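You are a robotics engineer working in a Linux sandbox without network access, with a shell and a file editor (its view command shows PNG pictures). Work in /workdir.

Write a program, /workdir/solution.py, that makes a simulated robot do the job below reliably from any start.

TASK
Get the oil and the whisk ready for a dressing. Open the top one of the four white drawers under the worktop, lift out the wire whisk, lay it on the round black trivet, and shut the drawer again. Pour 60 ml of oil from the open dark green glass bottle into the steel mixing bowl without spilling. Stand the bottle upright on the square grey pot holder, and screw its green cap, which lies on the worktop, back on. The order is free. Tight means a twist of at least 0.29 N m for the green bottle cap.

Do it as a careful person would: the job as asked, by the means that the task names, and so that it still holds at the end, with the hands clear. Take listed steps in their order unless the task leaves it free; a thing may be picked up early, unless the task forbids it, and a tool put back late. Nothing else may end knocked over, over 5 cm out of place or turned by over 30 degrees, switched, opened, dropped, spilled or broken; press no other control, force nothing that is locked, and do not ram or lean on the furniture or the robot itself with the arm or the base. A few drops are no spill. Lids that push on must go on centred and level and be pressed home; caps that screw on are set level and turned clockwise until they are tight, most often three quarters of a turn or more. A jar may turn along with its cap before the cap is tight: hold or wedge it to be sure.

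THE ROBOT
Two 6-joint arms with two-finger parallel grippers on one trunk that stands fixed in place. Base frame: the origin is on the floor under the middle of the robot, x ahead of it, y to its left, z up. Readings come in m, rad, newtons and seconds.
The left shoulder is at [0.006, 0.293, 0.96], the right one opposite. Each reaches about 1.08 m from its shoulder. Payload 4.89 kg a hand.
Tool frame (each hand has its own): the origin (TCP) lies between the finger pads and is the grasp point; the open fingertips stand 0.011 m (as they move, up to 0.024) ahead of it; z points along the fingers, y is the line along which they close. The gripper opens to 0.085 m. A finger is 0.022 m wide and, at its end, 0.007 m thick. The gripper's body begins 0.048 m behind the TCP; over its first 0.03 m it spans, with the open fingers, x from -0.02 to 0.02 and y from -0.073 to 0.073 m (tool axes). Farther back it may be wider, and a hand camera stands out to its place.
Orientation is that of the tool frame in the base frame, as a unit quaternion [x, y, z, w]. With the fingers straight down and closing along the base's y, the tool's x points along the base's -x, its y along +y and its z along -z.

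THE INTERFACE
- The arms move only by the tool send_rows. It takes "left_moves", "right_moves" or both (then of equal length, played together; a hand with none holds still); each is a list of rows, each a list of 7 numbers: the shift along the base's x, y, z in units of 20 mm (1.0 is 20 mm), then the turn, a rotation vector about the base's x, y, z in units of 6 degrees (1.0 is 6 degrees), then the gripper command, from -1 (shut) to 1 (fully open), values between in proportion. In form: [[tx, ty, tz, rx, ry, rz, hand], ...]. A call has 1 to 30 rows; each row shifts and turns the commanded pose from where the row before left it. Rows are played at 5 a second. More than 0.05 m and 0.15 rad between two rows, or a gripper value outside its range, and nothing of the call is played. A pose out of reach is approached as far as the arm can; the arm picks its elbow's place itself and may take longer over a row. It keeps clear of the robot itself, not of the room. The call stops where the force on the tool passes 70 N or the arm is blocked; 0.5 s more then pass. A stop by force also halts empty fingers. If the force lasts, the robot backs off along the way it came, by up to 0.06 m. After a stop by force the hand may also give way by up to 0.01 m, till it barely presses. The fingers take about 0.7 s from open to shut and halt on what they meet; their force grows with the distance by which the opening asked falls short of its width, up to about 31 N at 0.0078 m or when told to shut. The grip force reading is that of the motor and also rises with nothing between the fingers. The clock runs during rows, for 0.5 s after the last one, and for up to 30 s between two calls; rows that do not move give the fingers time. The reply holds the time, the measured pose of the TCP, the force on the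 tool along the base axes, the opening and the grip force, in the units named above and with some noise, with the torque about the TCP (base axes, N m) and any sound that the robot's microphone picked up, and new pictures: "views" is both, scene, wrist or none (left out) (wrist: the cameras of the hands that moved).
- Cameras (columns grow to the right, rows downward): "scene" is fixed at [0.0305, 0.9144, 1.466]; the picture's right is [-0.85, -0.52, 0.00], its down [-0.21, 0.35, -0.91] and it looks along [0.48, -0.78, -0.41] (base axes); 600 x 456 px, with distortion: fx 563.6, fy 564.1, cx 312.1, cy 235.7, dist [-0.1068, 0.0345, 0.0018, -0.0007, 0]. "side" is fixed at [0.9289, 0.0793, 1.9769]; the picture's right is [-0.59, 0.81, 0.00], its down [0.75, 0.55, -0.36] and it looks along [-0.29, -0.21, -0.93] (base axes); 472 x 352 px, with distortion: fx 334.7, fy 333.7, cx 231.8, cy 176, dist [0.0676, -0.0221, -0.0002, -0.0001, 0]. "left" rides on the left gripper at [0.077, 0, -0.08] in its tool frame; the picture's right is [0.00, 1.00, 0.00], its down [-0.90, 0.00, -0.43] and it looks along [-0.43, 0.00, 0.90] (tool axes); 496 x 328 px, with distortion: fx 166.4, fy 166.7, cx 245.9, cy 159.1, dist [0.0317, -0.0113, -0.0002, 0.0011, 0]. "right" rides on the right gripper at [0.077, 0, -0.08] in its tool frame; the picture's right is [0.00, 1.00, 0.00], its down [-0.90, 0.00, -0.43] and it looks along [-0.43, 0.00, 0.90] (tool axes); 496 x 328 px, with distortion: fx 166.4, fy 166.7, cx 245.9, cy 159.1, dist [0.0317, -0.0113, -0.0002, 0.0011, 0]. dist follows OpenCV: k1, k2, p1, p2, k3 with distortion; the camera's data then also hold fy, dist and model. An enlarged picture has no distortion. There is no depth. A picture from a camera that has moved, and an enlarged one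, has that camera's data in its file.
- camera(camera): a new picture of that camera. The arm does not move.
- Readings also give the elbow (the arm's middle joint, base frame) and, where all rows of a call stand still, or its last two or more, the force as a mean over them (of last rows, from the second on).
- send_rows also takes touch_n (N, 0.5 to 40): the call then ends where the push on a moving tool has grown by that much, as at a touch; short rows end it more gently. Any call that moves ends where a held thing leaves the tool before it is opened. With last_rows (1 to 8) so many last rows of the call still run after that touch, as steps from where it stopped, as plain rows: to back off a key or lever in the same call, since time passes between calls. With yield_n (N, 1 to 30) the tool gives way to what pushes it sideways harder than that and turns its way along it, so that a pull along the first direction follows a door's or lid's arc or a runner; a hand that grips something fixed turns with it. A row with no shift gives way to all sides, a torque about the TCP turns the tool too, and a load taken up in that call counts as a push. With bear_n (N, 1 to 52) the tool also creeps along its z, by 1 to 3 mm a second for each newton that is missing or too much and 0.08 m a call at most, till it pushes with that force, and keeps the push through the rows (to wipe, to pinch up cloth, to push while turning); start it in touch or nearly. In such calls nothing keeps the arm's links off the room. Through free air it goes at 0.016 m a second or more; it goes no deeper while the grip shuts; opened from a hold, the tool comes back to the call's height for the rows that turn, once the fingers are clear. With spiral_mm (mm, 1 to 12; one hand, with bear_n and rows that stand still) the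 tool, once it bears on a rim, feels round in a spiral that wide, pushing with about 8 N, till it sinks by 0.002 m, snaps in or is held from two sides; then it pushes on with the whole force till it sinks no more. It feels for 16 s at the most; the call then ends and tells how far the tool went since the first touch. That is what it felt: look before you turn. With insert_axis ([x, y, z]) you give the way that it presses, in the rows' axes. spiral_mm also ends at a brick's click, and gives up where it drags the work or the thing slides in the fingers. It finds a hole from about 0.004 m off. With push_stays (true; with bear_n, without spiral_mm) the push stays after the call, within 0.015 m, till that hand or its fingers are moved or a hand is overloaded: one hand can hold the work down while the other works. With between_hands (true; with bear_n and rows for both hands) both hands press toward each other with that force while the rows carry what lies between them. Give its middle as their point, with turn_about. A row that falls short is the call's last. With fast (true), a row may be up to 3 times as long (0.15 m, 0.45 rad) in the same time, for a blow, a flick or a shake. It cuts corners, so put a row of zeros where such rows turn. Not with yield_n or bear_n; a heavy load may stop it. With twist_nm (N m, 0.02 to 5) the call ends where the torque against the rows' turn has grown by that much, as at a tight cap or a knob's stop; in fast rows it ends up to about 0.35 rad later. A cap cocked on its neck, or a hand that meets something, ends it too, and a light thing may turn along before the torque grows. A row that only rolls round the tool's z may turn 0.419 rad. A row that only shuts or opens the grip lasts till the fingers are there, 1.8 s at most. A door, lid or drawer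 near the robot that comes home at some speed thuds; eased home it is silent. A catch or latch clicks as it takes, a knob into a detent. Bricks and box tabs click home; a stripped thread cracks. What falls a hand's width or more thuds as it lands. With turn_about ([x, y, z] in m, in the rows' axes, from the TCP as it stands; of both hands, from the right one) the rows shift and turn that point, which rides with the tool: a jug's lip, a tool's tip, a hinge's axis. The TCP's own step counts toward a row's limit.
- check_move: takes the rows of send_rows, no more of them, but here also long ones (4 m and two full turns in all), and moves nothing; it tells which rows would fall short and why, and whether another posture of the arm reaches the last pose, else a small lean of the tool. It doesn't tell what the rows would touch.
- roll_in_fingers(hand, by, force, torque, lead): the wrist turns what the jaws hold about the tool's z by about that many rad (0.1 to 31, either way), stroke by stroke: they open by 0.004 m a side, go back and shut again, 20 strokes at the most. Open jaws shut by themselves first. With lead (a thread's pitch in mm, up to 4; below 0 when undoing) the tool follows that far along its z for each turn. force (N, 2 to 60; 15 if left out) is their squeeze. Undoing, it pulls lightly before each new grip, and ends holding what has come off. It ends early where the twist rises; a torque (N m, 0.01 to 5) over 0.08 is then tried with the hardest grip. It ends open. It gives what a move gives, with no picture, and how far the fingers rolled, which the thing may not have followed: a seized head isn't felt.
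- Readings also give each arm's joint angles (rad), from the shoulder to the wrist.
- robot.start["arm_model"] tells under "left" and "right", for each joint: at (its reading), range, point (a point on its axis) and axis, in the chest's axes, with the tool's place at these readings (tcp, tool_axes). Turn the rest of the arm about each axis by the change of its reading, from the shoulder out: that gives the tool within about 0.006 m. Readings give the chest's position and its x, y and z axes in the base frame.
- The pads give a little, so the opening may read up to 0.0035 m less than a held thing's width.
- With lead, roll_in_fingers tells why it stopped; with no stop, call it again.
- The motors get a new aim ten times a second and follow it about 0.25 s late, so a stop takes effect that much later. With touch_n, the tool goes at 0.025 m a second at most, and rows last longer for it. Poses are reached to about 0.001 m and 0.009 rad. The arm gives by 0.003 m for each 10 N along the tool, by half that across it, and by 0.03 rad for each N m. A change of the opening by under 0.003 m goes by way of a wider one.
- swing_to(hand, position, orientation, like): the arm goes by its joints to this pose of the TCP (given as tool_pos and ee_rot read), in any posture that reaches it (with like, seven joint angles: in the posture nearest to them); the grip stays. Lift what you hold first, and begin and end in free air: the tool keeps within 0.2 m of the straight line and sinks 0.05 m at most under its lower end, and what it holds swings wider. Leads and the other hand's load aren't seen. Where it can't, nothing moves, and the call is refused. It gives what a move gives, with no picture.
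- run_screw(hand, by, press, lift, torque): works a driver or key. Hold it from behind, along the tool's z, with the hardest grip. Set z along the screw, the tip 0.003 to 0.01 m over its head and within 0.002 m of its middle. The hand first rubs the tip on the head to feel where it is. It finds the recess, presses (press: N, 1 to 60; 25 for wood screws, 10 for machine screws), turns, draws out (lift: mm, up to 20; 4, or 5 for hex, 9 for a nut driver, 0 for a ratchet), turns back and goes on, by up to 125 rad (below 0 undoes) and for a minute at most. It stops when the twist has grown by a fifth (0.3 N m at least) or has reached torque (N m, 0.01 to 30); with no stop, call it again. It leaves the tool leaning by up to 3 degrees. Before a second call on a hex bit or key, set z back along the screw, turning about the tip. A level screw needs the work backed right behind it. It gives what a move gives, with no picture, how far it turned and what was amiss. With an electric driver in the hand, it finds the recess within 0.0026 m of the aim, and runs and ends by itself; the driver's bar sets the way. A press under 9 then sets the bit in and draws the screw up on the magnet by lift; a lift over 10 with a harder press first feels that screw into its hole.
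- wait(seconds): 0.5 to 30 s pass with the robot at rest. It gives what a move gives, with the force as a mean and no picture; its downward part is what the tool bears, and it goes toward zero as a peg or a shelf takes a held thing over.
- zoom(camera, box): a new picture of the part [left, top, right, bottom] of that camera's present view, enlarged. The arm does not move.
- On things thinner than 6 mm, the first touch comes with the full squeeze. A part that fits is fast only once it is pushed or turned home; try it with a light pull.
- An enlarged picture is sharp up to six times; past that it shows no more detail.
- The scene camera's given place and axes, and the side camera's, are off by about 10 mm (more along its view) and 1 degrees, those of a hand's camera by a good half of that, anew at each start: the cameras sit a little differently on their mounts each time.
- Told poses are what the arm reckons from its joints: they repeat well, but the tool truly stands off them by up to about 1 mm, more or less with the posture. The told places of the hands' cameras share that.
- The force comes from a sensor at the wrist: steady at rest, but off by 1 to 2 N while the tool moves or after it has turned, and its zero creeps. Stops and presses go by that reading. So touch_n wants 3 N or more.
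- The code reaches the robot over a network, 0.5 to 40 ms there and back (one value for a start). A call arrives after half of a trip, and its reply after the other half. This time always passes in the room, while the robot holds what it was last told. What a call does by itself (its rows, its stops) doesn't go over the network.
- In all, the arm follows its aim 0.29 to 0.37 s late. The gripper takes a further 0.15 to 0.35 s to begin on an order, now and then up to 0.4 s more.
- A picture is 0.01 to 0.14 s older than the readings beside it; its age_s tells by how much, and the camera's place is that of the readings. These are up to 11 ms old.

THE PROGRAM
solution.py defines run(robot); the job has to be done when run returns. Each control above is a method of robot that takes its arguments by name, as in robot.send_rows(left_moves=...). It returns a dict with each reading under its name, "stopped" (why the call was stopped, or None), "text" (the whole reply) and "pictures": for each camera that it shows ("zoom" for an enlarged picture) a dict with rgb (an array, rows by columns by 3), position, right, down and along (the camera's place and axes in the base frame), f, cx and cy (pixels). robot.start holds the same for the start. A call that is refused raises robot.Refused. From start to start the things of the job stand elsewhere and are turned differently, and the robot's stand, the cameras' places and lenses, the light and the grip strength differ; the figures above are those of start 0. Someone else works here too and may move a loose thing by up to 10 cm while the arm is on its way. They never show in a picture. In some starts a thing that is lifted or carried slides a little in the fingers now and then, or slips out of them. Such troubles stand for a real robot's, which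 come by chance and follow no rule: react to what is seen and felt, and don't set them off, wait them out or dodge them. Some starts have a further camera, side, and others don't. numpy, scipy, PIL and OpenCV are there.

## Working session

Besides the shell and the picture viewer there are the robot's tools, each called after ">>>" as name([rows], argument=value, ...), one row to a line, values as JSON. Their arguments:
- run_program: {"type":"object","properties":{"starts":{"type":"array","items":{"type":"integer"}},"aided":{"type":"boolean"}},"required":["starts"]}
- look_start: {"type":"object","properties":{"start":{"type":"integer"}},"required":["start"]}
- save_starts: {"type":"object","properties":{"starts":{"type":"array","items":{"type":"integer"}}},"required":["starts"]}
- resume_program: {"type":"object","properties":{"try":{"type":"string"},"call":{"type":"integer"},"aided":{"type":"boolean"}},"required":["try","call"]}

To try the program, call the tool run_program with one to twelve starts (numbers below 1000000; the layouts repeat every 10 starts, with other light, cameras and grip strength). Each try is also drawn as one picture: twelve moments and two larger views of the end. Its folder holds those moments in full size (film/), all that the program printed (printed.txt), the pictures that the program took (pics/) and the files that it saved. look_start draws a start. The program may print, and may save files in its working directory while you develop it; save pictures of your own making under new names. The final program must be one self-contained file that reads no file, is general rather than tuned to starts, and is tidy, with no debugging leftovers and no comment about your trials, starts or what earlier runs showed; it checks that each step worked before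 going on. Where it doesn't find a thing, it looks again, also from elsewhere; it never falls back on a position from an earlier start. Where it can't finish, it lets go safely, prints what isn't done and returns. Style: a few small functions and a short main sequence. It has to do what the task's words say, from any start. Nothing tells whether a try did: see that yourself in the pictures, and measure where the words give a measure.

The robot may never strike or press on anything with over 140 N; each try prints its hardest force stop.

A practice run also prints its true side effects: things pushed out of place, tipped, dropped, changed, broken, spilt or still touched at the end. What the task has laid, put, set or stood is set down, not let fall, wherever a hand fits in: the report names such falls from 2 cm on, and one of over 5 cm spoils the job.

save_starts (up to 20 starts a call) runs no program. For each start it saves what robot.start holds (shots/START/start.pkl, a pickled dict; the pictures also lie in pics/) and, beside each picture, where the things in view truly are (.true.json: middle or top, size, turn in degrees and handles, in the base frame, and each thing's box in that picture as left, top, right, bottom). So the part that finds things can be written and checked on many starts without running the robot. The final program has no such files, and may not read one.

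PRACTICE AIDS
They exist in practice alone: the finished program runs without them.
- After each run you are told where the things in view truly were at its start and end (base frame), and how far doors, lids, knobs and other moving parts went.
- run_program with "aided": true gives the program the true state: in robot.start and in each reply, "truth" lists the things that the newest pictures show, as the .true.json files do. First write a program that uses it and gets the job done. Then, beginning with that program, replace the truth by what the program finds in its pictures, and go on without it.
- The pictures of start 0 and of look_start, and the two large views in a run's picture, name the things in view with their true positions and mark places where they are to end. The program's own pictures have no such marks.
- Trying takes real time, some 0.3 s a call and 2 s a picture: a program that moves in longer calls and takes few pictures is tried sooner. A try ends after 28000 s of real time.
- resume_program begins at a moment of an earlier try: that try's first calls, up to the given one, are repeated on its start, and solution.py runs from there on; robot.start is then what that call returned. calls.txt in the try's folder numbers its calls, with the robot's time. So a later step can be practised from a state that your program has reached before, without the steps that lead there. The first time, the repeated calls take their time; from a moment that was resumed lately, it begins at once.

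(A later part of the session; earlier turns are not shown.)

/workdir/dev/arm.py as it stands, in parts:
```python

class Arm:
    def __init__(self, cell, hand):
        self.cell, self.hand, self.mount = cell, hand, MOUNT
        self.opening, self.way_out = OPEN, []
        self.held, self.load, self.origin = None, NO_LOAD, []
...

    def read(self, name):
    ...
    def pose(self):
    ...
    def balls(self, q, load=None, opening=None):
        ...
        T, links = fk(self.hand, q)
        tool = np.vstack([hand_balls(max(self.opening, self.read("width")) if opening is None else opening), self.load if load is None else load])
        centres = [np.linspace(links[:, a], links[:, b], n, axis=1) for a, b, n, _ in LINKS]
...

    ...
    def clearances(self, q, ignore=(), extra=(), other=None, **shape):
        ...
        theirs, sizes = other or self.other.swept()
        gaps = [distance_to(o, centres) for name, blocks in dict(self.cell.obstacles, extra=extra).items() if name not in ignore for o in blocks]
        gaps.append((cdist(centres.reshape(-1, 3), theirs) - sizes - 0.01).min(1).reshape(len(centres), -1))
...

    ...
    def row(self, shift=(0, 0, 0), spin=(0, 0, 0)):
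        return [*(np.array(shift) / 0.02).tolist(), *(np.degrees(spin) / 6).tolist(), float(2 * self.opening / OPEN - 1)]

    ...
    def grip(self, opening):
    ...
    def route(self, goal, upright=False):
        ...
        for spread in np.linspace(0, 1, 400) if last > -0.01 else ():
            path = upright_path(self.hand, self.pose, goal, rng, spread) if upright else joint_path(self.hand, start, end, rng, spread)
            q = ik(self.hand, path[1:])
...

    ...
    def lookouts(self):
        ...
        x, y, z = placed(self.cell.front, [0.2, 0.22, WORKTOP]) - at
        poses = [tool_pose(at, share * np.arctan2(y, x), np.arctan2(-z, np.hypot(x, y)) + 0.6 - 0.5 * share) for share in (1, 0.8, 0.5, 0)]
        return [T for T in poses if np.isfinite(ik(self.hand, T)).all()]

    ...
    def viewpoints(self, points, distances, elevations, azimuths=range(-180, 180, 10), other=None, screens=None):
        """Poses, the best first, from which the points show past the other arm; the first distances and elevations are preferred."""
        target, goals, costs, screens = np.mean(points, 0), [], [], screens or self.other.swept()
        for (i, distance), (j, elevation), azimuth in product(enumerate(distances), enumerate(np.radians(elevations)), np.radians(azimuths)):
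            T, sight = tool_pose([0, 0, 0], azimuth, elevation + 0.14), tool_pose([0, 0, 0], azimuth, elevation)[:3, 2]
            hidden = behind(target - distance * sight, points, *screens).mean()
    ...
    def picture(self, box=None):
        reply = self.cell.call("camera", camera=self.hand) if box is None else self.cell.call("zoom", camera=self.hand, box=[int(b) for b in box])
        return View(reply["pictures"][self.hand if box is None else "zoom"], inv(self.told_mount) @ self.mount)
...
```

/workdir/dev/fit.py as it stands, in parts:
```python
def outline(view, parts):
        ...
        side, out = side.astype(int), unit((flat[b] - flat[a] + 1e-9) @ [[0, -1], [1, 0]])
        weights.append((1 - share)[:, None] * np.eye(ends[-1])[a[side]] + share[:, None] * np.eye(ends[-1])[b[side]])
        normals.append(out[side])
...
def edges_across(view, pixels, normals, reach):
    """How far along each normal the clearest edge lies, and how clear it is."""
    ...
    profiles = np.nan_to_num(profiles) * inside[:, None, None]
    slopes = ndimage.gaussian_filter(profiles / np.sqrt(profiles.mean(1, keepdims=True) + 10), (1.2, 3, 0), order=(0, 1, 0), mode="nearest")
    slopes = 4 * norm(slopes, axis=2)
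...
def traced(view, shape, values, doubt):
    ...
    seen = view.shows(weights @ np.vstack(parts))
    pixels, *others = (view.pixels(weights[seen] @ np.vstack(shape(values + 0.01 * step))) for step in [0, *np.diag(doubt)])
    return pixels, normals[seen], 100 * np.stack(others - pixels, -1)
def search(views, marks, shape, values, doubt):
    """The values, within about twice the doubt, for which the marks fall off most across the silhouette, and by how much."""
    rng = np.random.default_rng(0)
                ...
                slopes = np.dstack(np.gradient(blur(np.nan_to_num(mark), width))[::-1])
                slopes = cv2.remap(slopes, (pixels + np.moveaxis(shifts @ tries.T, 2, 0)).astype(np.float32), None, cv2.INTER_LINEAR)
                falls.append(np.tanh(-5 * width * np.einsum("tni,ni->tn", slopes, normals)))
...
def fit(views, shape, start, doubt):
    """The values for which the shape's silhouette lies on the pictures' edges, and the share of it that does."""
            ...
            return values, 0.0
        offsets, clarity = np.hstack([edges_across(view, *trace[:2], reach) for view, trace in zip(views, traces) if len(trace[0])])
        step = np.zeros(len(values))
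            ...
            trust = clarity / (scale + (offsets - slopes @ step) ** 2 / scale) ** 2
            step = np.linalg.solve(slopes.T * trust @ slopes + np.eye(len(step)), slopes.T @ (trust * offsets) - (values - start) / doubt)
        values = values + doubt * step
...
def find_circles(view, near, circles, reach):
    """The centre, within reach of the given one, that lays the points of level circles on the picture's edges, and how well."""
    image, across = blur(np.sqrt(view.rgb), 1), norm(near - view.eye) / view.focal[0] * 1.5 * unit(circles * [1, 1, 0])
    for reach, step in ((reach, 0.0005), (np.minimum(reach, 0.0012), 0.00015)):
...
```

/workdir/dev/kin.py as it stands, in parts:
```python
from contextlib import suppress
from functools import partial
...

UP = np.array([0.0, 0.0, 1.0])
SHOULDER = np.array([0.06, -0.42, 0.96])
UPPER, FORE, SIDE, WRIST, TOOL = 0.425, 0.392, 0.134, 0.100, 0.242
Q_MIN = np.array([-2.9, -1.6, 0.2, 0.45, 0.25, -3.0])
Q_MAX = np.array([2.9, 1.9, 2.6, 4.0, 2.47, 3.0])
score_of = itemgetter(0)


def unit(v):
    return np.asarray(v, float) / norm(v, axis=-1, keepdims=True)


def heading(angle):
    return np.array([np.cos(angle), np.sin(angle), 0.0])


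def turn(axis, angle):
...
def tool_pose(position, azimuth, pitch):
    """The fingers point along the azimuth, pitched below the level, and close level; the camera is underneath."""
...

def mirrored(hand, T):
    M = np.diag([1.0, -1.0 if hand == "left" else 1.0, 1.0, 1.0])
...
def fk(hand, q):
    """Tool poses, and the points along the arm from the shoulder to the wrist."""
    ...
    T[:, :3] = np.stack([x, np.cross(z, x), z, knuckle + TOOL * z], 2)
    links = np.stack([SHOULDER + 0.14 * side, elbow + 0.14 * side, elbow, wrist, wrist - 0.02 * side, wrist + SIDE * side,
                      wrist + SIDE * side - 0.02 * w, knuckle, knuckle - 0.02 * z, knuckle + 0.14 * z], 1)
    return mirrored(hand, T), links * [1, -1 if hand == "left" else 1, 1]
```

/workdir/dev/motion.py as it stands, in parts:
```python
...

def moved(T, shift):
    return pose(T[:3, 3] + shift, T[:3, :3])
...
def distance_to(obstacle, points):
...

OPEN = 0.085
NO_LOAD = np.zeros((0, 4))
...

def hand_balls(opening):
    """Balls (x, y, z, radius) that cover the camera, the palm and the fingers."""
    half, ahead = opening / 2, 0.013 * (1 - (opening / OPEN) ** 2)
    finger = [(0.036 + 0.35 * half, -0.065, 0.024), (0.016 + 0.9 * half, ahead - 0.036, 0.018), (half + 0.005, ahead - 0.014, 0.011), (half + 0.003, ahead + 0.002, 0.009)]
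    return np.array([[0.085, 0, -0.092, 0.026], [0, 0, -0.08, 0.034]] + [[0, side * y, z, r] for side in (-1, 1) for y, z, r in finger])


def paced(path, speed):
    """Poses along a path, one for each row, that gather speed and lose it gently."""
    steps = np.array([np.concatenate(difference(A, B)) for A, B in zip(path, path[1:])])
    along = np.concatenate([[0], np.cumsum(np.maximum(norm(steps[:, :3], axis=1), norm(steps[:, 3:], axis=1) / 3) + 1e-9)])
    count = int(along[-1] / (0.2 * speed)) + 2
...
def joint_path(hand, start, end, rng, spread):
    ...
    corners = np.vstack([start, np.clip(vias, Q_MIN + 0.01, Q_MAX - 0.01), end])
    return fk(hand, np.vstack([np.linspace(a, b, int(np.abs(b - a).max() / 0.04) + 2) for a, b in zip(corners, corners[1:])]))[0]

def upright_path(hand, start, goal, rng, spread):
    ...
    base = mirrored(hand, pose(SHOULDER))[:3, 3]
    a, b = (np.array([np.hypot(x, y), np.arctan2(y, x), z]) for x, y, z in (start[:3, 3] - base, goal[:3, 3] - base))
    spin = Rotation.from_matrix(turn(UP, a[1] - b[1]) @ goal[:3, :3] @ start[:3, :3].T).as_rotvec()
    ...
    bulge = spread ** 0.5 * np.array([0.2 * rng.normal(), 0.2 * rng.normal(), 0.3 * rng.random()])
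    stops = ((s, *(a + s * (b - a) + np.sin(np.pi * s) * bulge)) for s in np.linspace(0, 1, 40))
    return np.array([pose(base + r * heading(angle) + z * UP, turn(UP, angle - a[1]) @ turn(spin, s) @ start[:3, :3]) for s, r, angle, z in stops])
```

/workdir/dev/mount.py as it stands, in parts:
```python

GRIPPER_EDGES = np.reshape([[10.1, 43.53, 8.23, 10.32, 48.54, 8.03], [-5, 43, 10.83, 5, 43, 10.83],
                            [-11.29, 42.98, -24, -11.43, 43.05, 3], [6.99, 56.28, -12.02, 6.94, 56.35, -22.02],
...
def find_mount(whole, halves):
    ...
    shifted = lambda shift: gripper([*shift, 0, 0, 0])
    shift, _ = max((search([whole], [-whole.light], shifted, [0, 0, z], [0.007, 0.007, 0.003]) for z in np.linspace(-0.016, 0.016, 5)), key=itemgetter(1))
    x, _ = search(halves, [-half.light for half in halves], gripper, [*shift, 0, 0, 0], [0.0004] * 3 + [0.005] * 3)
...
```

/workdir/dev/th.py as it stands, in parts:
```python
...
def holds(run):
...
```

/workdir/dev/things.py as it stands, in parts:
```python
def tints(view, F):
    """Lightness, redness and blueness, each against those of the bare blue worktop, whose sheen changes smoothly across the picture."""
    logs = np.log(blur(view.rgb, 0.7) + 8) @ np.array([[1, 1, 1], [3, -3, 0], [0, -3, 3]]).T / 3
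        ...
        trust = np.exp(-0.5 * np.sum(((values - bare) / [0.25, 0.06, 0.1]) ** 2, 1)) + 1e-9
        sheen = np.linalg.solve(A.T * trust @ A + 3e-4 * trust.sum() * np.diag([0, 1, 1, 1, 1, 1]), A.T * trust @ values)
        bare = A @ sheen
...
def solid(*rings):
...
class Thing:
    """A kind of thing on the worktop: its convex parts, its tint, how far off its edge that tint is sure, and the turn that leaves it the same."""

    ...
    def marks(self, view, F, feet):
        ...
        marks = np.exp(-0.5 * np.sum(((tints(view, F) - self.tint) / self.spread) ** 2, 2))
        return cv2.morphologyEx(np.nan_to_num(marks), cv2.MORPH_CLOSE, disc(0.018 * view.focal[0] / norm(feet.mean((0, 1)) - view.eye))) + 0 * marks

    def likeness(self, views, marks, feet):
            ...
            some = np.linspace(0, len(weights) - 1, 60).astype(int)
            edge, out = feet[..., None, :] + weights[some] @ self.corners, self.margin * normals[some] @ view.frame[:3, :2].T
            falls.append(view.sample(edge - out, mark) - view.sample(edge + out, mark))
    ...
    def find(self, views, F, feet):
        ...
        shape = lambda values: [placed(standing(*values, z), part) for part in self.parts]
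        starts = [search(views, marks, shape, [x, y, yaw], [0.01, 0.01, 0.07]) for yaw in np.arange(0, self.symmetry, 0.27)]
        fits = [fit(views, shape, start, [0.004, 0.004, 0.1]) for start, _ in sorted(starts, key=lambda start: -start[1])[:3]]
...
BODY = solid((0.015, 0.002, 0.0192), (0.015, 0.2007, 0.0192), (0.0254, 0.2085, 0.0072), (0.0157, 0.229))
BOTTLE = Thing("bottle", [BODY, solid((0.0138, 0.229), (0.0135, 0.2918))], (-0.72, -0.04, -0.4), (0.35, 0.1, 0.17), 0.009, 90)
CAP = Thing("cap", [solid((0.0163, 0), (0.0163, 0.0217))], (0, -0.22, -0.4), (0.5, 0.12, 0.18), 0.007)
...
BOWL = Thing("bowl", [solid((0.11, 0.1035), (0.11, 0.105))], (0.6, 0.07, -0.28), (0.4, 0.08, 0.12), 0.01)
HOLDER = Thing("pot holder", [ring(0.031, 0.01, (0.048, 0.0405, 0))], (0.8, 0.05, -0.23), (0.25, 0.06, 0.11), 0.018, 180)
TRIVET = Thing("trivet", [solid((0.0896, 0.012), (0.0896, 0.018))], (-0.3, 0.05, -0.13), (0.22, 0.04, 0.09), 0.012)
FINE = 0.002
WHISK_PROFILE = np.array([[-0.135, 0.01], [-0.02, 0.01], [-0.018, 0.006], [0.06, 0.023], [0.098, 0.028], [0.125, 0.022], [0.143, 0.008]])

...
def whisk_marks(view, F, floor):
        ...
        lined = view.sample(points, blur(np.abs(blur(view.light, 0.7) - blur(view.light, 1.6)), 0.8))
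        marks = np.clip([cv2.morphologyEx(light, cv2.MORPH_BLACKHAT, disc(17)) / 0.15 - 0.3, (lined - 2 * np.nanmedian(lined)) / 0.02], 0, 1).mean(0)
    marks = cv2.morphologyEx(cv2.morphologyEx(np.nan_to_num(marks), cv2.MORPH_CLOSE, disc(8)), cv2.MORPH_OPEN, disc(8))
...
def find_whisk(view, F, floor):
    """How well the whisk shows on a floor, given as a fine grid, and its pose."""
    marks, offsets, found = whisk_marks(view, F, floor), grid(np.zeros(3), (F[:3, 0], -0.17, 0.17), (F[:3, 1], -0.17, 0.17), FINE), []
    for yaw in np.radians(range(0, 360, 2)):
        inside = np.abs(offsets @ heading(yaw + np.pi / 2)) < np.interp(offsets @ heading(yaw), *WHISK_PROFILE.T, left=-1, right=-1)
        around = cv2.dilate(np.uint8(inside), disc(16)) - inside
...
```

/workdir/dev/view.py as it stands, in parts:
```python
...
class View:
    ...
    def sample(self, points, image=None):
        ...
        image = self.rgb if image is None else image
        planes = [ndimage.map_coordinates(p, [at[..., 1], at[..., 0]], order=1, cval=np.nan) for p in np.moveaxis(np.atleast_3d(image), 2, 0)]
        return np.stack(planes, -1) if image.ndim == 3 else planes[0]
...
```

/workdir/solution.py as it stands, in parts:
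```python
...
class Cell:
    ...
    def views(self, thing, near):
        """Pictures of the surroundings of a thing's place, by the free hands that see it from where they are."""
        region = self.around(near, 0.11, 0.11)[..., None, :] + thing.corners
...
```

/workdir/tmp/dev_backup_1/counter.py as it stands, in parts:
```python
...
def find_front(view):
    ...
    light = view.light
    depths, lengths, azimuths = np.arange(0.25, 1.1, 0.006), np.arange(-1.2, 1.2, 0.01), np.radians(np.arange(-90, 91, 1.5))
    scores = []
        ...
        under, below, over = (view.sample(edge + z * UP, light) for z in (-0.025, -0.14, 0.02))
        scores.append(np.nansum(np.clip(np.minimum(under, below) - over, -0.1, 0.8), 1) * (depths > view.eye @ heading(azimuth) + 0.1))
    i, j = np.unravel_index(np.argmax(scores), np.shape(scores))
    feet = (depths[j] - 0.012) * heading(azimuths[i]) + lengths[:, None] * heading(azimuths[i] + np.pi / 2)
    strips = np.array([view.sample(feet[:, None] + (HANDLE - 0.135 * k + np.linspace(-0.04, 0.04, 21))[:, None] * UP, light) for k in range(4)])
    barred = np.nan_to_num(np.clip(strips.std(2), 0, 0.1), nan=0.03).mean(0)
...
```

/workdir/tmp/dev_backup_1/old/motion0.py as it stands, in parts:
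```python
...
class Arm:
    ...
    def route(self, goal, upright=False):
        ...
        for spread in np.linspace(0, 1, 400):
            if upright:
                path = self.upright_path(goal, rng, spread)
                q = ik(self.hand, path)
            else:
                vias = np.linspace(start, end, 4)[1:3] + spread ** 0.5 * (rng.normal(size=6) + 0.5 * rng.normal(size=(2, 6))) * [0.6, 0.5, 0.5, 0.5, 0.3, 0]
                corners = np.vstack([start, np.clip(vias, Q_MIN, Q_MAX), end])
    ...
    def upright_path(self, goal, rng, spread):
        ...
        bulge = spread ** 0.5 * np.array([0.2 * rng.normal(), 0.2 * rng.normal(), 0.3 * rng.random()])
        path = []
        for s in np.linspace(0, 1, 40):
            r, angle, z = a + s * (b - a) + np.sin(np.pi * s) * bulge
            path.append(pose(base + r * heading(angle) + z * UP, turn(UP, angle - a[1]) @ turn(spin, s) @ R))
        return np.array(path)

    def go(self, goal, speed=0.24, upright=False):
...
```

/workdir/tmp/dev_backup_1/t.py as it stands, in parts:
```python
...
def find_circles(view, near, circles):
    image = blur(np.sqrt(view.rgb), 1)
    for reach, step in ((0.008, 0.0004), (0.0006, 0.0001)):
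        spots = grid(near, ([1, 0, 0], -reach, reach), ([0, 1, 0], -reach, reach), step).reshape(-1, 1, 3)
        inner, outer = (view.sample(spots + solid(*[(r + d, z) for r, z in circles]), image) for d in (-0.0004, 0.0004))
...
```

```bash
cd /workdir/dev; mkdir -p old/v023; cp $(for p in $(cat parts.txt) main0 dbg; do echo $p.py; done) old/v023/; cp ../solution.py old/v023/solution.py
cat > wrap.py <<'EOF'
import textwrap
cur=[None]
def use(f): cur[0]=f+'.py'
def rep(prefix,new,n=1):
    """replace the n lines beginning at the one that starts with prefix"""
    L=open(cur[0]).read().split('\n')
    ks=[k for k,l in enumerate(L) if l.strip().startswith(prefix)]
    assert len(ks)==1,(cur[0],prefix,ks)
    k=ks[0]; ind=L[k][:len(L[k])-len(L[k].lstrip())]
    L[k:k+n]=[ind+l if l else l for l in new.strip('\n').split('\n')]
    open(cur[0],'w').write('\n'.join(L))
def doc(prefix,text):
    L=open(cur[0]).read().split('\n')
    ks=[k for k,l in enumerate(L) if l.strip().startswith(prefix)]
    assert len(ks)==1,(cur[0],prefix,ks)
    k=ks[0]; ind=L[k][:len(L[k])-len(L[k].lstrip())]
    assert '"""' not in L[k+1]
    L.insert(k+1,ind+'    """'+text+'"""'+('\n' if prefix.startswith('class') else ''))
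    open(cur[0],'w').write('\n'.join(L))
def head(text):
    s=open(cur[0]).read()
    open(cur[0],'w').write('\n\n# '+('---- '+text+' ').ljust(118,'-')+'\n\n'+('\n' if s.lstrip().startswith(('def ','class ')) else '')+s.lstrip('\n'))
EOF
cat > w1.py <<'EOF'
from wrap import *
use('kin')
rep('from contextlib','''
"""Get the oil and the whisk ready for a dressing.

The hand cameras find the cupboards and the things by fitting their shapes to the pictures. Grips and ways are chosen
with a model of the arms and of the room. Each step looks again just before it acts, checks its result by sight or by
feel, and is tried anew after trouble. The main sequence is run(), at the end.

Lengths are in metres. Single capitals are 4 x 4 poses in the base frame: T and G of a tool, F of the cupboards' front,
B of the bottle, C of the cap, W of the whisk. A grip or hold is the tool's pose in the frame of the thing it holds.
"""
from contextlib import suppress''')
rep('UP = np.array','''
UP = np.array([0.0, 0.0, 1.0])
score_of = itemgetter(0)


class Trouble(Exception):
    """A step cannot be finished."""


class NoWay(Trouble):
    """An arm finds no clear way."""


# '''+'---- Poses and obstacles '.ljust(118,'-'),6)
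rep('links = np.stack([SHOULDER','''
links = np.stack([SHOULDER + 0.14 * side, elbow + 0.14 * side, elbow, wrist, wrist - 0.02 * side,
                  wrist + SIDE * side, knuckle - (WRIST + 0.02) * w, knuckle, knuckle - 0.02 * z,
                  knuckle + 0.14 * z], 1)''',2)
doc('def mirrored','The left arm is the mirror image of the right one.')
doc('def ik','The joint angles for each tool pose; NaN where it is out of reach.')
# regroup: geometry first, then the arm model
k=open('kin.py').read(); m=open('motion.py').read()
i=k.index('def mirrored'); geo,armm=k[:i],k[i:]
a=m.index('def moved'); b=m.index('OPEN = 0.085'); c=m.index('def hand_balls')
open('kin.py','w').write(geo+m[a:b].rstrip('\n')+'\n')
open('motion.py','w').write('''
SHOULDER = np.array([0.06, -0.42, 0.96])
UPPER, FORE, SIDE, WRIST, TOOL = 0.425, 0.392, 0.134, 0.100, 0.242
Q_MIN = np.array([-2.9, -1.6, 0.2, 0.45, 0.25, -3.0])
Q_MAX = np.array([2.9, 1.9, 2.6, 4.0, 2.47, 3.0])
OPEN = 0.085
CAMERA = np.array([0.077, 0.0, -0.08])
NO_LOAD = np.zeros((0, 4))
# Rows of balls that cover the arm: from which of its points, to which, how many, their radius.
LINKS = [(0, 0, 1, 0.07), (0, 1, 8, 0.06), (1, 2, 3, 0.062), (2, 3, 9, 0.045), (4, 5, 4, 0.048), (6, 7, 3, 0.048),
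         (8, 9, 5, 0.045)]


'''+armm+'\n\n'+m[c:])
use('motion'); head('The model of an arm, and its paths')
rep('finger = [(0.036','''
finger = [(0.036 + 0.35 * half, -0.065, 0.024), (0.016 + 0.9 * half, ahead - 0.036, 0.018),
          (half + 0.005, ahead - 0.014, 0.011), (half + 0.003, ahead + 0.002, 0.009)]
fingers = [[0, side * y, z, r] for side in (-1, 1) for y, z, r in finger]
return np.array([[0.085, 0, -0.092, 0.026], [0, 0, -0.08, 0.034], *fingers])''',2)
rep('along = np.concatenate([[0], np.cumsum(np.maximum','''
lengths = np.maximum(norm(steps[:, :3], axis=1), norm(steps[:, 3:], axis=1) / 3)
along = np.concatenate([[0], np.cumsum(lengths + 1e-9)])''')
rep('return fk(hand, np.vstack','''
legs = [np.linspace(a, b, int(np.abs(b - a).max() / 0.04) + 2) for a, b in zip(corners, corners[1:])]
return fk(hand, np.vstack(legs))[0]''')
rep('a, b = (np.array([np.hypot','''
ends = start[:3, 3] - base, goal[:3, 3] - base
a, b = (np.array([np.hypot(x, y), np.arctan2(y, x), z]) for x, y, z in ends)''')
rep('stops = ((s, *(a','''
path = []
for s in np.linspace(0, 1, 40):
    r, angle, z = a + s * (b - a) + np.sin(np.pi * s) * bulge
    path.append(pose(base + r * heading(angle) + z * UP, turn(UP, angle - a[1]) @ turn(spin, s) @ start[:3, :3]))
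return np.array(path)''',2)

use('view'); head('Pictures')
rep('planes = [ndimage.map','''
planes = [ndimage.map_coordinates(plane, [at[..., 1], at[..., 0]], order=1, cval=np.nan)
          for plane in np.moveaxis(np.atleast_3d(image), 2, 0)]''')

use('fit'); head('Fitting shapes to pictures')
rep('weights.append((1 - share)','''
ones = np.eye(ends[-1])
weights.append((1 - share)[:, None] * ones[a[side]] + share[:, None] * ones[b[side]])''')
rep('slopes = ndimage.gaussian_filter','''
profiles = profiles / np.sqrt(profiles.mean(1, keepdims=True) + 10)
slopes = 4 * norm(ndimage.gaussian_filter(profiles, (1.2, 3, 0), order=(0, 1, 0), mode="nearest"), axis=2)''',2)
rep('pixels, *others = (view.pixels','''
nudged = [np.vstack(shape(values + 0.01 * step)) for step in [0, *np.diag(doubt)]]
pixels, *others = (view.pixels(weights[seen] @ corners) for corners in nudged)''')
rep('"""The values, within about twice','"""The values, within twice the doubt, for which the marks fall off most across the silhouette, and by how much."""')
rep('slopes = cv2.remap(slopes','''
at = (pixels + np.moveaxis(shifts @ tries.T, 2, 0)).astype(np.float32)
slopes = cv2.remap(slopes, at, None, cv2.INTER_LINEAR)''')
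rep('offsets, clarity = np.hstack','''
offsets, clarity = np.hstack([edges_across(view, pixels, normals, reach)
                              for view, (pixels, normals, _) in zip(views, traces) if len(pixels)])''')
rep('step = np.linalg.solve','''
pull = slopes.T @ (trust * offsets) - (values - start) / doubt
step = np.linalg.solve(slopes.T * trust @ slopes + np.eye(len(step)), pull)''')
rep('"""The centre, within reach','"""The centre, within reach of the given one, that lays level circles on the picture\'s edges, and how well."""')
rep('image, across = blur','''
image = blur(np.sqrt(view.rgb), 1)
across = norm(near - view.eye) / view.focal[0] * 1.5 * unit(circles * [1, 1, 0])''')

use('mount'); head("The camera's mount")
rep('GRIPPER_EDGES = ','''
# Edges of one open finger that the hand's camera sees, each by its two ends in the tool's frame.
GRIPPER_EDGES = np.reshape([[10.1, 43.53, 8.23, 10.32, 48.54, 8.03], [-5, 43, 10.83, 5, 43, 10.83],''')
rep('shift, _ = max((search','''
shifts = [search([whole], [-whole.light], shifted, [0, 0, z], [0.007, 0.007, 0.003])
          for z in np.linspace(-0.016, 0.016, 5)]
shift, _ = max(shifts, key=itemgetter(1))''')

use('counter'); head('The cupboards and the worktop')
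rep('depths, lengths, azimuths =','''
depths, lengths = np.arange(0.25, 1.1, 0.006), np.arange(-1.2, 1.2, 0.01)
azimuths, scores = np.radians(np.arange(-90, 91, 1.5)), []''',2)
rep('scores.append(np.nansum','''
ahead = depths > view.eye @ heading(azimuth) + 0.1
scores.append(np.nansum(np.clip(np.minimum(under, below) - over, -0.1, 0.8), 1) * ahead)''')
rep('strips = np.array','''
heights = [HANDLE - 0.135 * k + np.linspace(-0.04, 0.04, 21) for k in range(4)]
strips = np.array([view.sample(feet[:, None] + z[:, None] * UP, light) for z in heights])''')
rep('"""Lightness, redness','"""Lightness, redness and blueness, each against that of the bare blue worktop, whose sheen changes smoothly."""')
rep('sheen = np.linalg.solve','''
stiffness = 3e-4 * trust.sum() * np.diag([0, 1, 1, 1, 1, 1])
sheen = np.linalg.solve(A.T * trust @ A + stiffness, A.T * trust @ values)''')

use('things'); head('The things')
rep('"""A kind of thing','''
"""A kind of thing on the worktop.

It has convex parts, a tint with its spread, a margin off its edge beyond which that tint is sure, and a turn in
degrees that leaves it looking the same.
"""''')
rep('return cv2.morphologyEx(np.nan_to_num(marks), cv2.MORPH_CLOSE, disc(0.018','''
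gap = disc(0.018 * view.focal[0] / norm(feet.mean((0, 1)) - view.eye))
return cv2.morphologyEx(np.nan_to_num(marks), cv2.MORPH_CLOSE, gap) + 0 * marks''')
rep('edge, out = feet','''
edge = feet[..., None, :] + weights[some] @ self.corners
out = self.margin * normals[some] @ view.frame[:3, :2].T''')
rep('starts = [search(views','''
yaws = np.arange(0, self.symmetry, 0.27)
rough = [search(views, marks, shape, [x, y, yaw], [0.01, 0.01, 0.07]) for yaw in yaws]
rough.sort(key=itemgetter(1), reverse=True)
fits = [fit(views, shape, values, [0.004, 0.004, 0.1]) for values, _ in rough[:3]]''',2)
rep('BOTTLE = Thing','''
NECK = solid((0.0138, 0.229), (0.0135, 0.2918))
BOTTLE = Thing("bottle", [BODY, NECK], (-0.72, -0.04, -0.4), (0.35, 0.1, 0.17), 0.009, 90)''')
rep('HOLDER = Thing','''
PAD = ring(0.031, 0.01, (0.048, 0.0405, 0))
HOLDER = Thing("pot holder", [PAD], (0.8, 0.05, -0.23), (0.25, 0.06, 0.11), 0.018, 180)''')
rep('WHISK_PROFILE = ','''
# Places along the whisk, and its radius there.
WHISK_PROFILE = np.array([[-0.135, 0.01], [-0.02, 0.01], [-0.018, 0.006], [0.06, 0.023], [0.098, 0.028],
                          [0.125, 0.022], [0.143, 0.008]])''')
rep('marks = np.clip([cv2.morph','''
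dark = cv2.morphologyEx(light, cv2.MORPH_BLACKHAT, disc(17))
marks = np.clip([dark / 0.15 - 0.3, (lined - 2 * np.nanmedian(lined)) / 0.02], 0, 1).mean(0)''')
rep('marks, offsets, found = whisk_marks','''
marks, found = whisk_marks(view, F, floor), []
offsets = grid(np.zeros(3), (F[:3, 0], -0.17, 0.17), (F[:3, 1], -0.17, 0.17), FINE)''')
rep('inside = np.abs(offsets','''
radii = np.interp(offsets @ heading(yaw), *WHISK_PROFILE.T, left=-1, right=-1)
inside = np.abs(offsets @ heading(yaw + np.pi / 2)) < radii''')

use('arm'); head('An arm')
doc('class Arm','Moves, looks and grips. It notes what it holds and how, where that came from, and the way out of the grip.')
rep('self.opening, self.way_out = OPEN','''
self.opening, self.spread, self.way_out = OPEN, OPEN, []
self.held, self.hold, self.load, self.origin, self.vacated = None, None, NO_LOAD, [], []''',2)
rep('tool = np.vstack([hand_balls','''
opening = max(self.opening, self.read("width")) if opening is None else opening
tool = np.vstack([hand_balls(opening), self.load if load is None else load])''')
rep('gaps = [distance_to(o','''
obstacles = dict(self.cell.obstacles, extra=extra)
gaps = [distance_to(part, centres) for name in obstacles if name not in ignore for part in obstacles[name]]''')
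rep('return [*(np.array(shift)','''
return np.r_[np.array(shift) / 0.02, np.degrees(spin) / 6, 2 * self.opening / OPEN - 1].tolist()''')
rep('path = upright_path(self.hand','''
if upright:
    path = upright_path(self.hand, self.pose, goal, rng, spread)
else:
    path = joint_path(self.hand, start, end, rng, spread)''')
rep('poses = [tool_pose(at, share','''
azimuth, pitch = np.arctan2(y, x), np.arctan2(-z, np.hypot(x, y))
poses = [tool_pose(at, share * azimuth, pitch + 0.6 - 0.5 * share) for share in (1, 0.8, 0.5, 0)]''')
rep('"""Poses, the best first, from','"""The best poses from which the points show past the other arm; early distances and elevations count more."""')
rep('for (i, distance), (j, elevation)','''
choices = product(enumerate(distances), enumerate(np.radians(elevations)), np.radians(azimuths))
for (i, distance), (j, elevation), azimuth in choices:''')
rep('T, sight = tool_pose','''
T = tool_pose([0, 0, 0], azimuth, elevation + 0.14)
sight = tool_pose([0, 0, 0], azimuth, elevation)[:3, 2]''')
rep('reply = self.cell.call("camera"','''
if box is None:
    picture = self.cell.call("camera", camera=self.hand)["pictures"][self.hand]
else:
    picture = self.cell.call("zoom", camera=self.hand, box=[int(b) for b in box])["pictures"]["zoom"]
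return View(picture, inv(self.told_mount) @ self.mount)''',2)
EOF
python3 w1.py; awk 'length>120{print FILENAME": "$0}' kin.py motion.py view.py fit.py mount.py counter.py things.py arm.py
```

```text
view.py:     a, b = (np.arange(low, high + 1e-9, step)[:, None] * np.asarray(vector, float) for vector, low, high in (first, second))
things.py:     """Lightness, redness and blueness, each against those of the bare blue worktop, whose sheen changes smoothly across the picture."""
things.py:         sheen = np.linalg.solve(A.T * trust @ A + 3e-4 * trust.sum() * np.diag([0, 1, 1, 1, 1, 1]), A.T * trust @ values)
things.py:     """A kind of thing on the worktop: its convex parts, its tint, how far off its edge that tint is sure, and the turn that leaves it the same."""
things.py:         return cv2.morphologyEx(np.nan_to_num(marks), cv2.MORPH_CLOSE, disc(0.018 * view.focal[0] / norm(feet.mean((0, 1)) - view.eye))) + 0 * marks
things.py:             edge, out = feet[..., None, :] + weights[some] @ self.corners, self.margin * normals[some] @ view.frame[:3, :2].T
things.py:         starts = [search(views, marks, shape, [x, y, yaw], [0.01, 0.01, 0.07]) for yaw in np.arange(0, self.symmetry, 0.27)]
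things.py:         fits = [fit(views, shape, start, [0.004, 0.004, 0.1]) for start, _ in sorted(starts, key=lambda start: -start[1])[:3]]
things.py: BOTTLE = Thing("bottle", [BODY, solid((0.0138, 0.229), (0.0135, 0.2918))], (-0.72, -0.04, -0.4), (0.35, 0.1, 0.17), 0.009, 90)
things.py: HOLDER = Thing("pot holder", [ring(0.031, 0.01, (0.048, 0.0405, 0))], (0.8, 0.05, -0.23), (0.25, 0.06, 0.11), 0.018, 180)
things.py: WHISK_PROFILE = np.array([[-0.135, 0.01], [-0.02, 0.01], [-0.018, 0.006], [0.06, 0.023], [0.098, 0.028], [0.125, 0.022], [0.143, 0.008]])
things.py:     """How much each point of a floor looks like the whisk: light on the worktop, dark and finely lined in the white drawer."""
things.py:         marks = np.clip([cv2.morphologyEx(light, cv2.MORPH_BLACKHAT, disc(17)) / 0.15 - 0.3, (lined - 2 * np.nanmedian(lined)) / 0.02], 0, 1).mean(0)
things.py:     marks, offsets, found = whisk_marks(view, F, floor), grid(np.zeros(3), (F[:3, 0], -0.17, 0.17), (F[:3, 1], -0.17, 0.17), FINE), []
things.py:         inside = np.abs(offsets @ heading(yaw + np.pi / 2)) < np.interp(offsets @ heading(yaw), *WHISK_PROFILE.T, left=-1, right=-1)
things.py:     log("whisk", *max(found, key=score_of)[:1], max(found, key=score_of)[1][:3, 3], np.degrees(yaw_of(max(found, key=score_of)[1])))
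arm.py:         tool = np.vstack([hand_balls(max(self.opening, self.read("width")) if opening is None else opening), self.load if load is None else load])
arm.py:         gaps = [distance_to(o, centres) for name, blocks in dict(self.cell.obstacles, extra=extra).items() if name not in ignore for o in blocks]
arm.py:         return [*(np.array(shift) / 0.02).tolist(), *(np.degrees(spin) / 6).tolist(), float(2 * self.opening / OPEN - 1)]
arm.py:             path = upright_path(self.hand, self.pose, goal, rng, spread) if upright else joint_path(self.hand, start, end, rng, spread)
arm.py:         poses = [tool_pose(at, share * np.arctan2(y, x), np.arctan2(-z, np.hypot(x, y)) + 0.6 - 0.5 * share) for share in (1, 0.8, 0.5, 0)]
arm.py:         """Poses, the best first, from which the points show past the other arm; the first distances and elevations are preferred."""
arm.py:         for (i, distance), (j, elevation), azimuth in product(enumerate(distances), enumerate(np.radians(elevations)), np.radians(azimuths)):
arm.py:         reply = self.cell.call("camera", camera=self.hand) if box is None else self.cell.call("zoom", camera=self.hand, box=[int(b) for b in box])Traceback (most recent call last):
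  File "/workdir/dev/w1.py", line 124, in <module>
    rep('"""Lightness, redness','"""Lightness, redness and blueness, each against that of the bare blue worktop, whose sheen changes smoothly."""')
    ~~~^^^^^^^^^^^^^^^^^^^^^^^^^^^^^^^^^^^^^^^^^^^^^^^^^^^^^^^^^^^^^^^^^^^^^^^^^^^^^^^^^^^^^^^^^^^^^^^^^^^^^^^^^^^^^^^^^^^^^^^^^^^^^^^^^^^^^^^^^^^^
  File "/workdir/dev/wrap.py", line 8, in rep
    assert len(ks)==1,(cur[0],prefix,ks)
           ^^^^^^^^^^
AssertionError: ('counter.py', '"""Lightness, redness', [])
```

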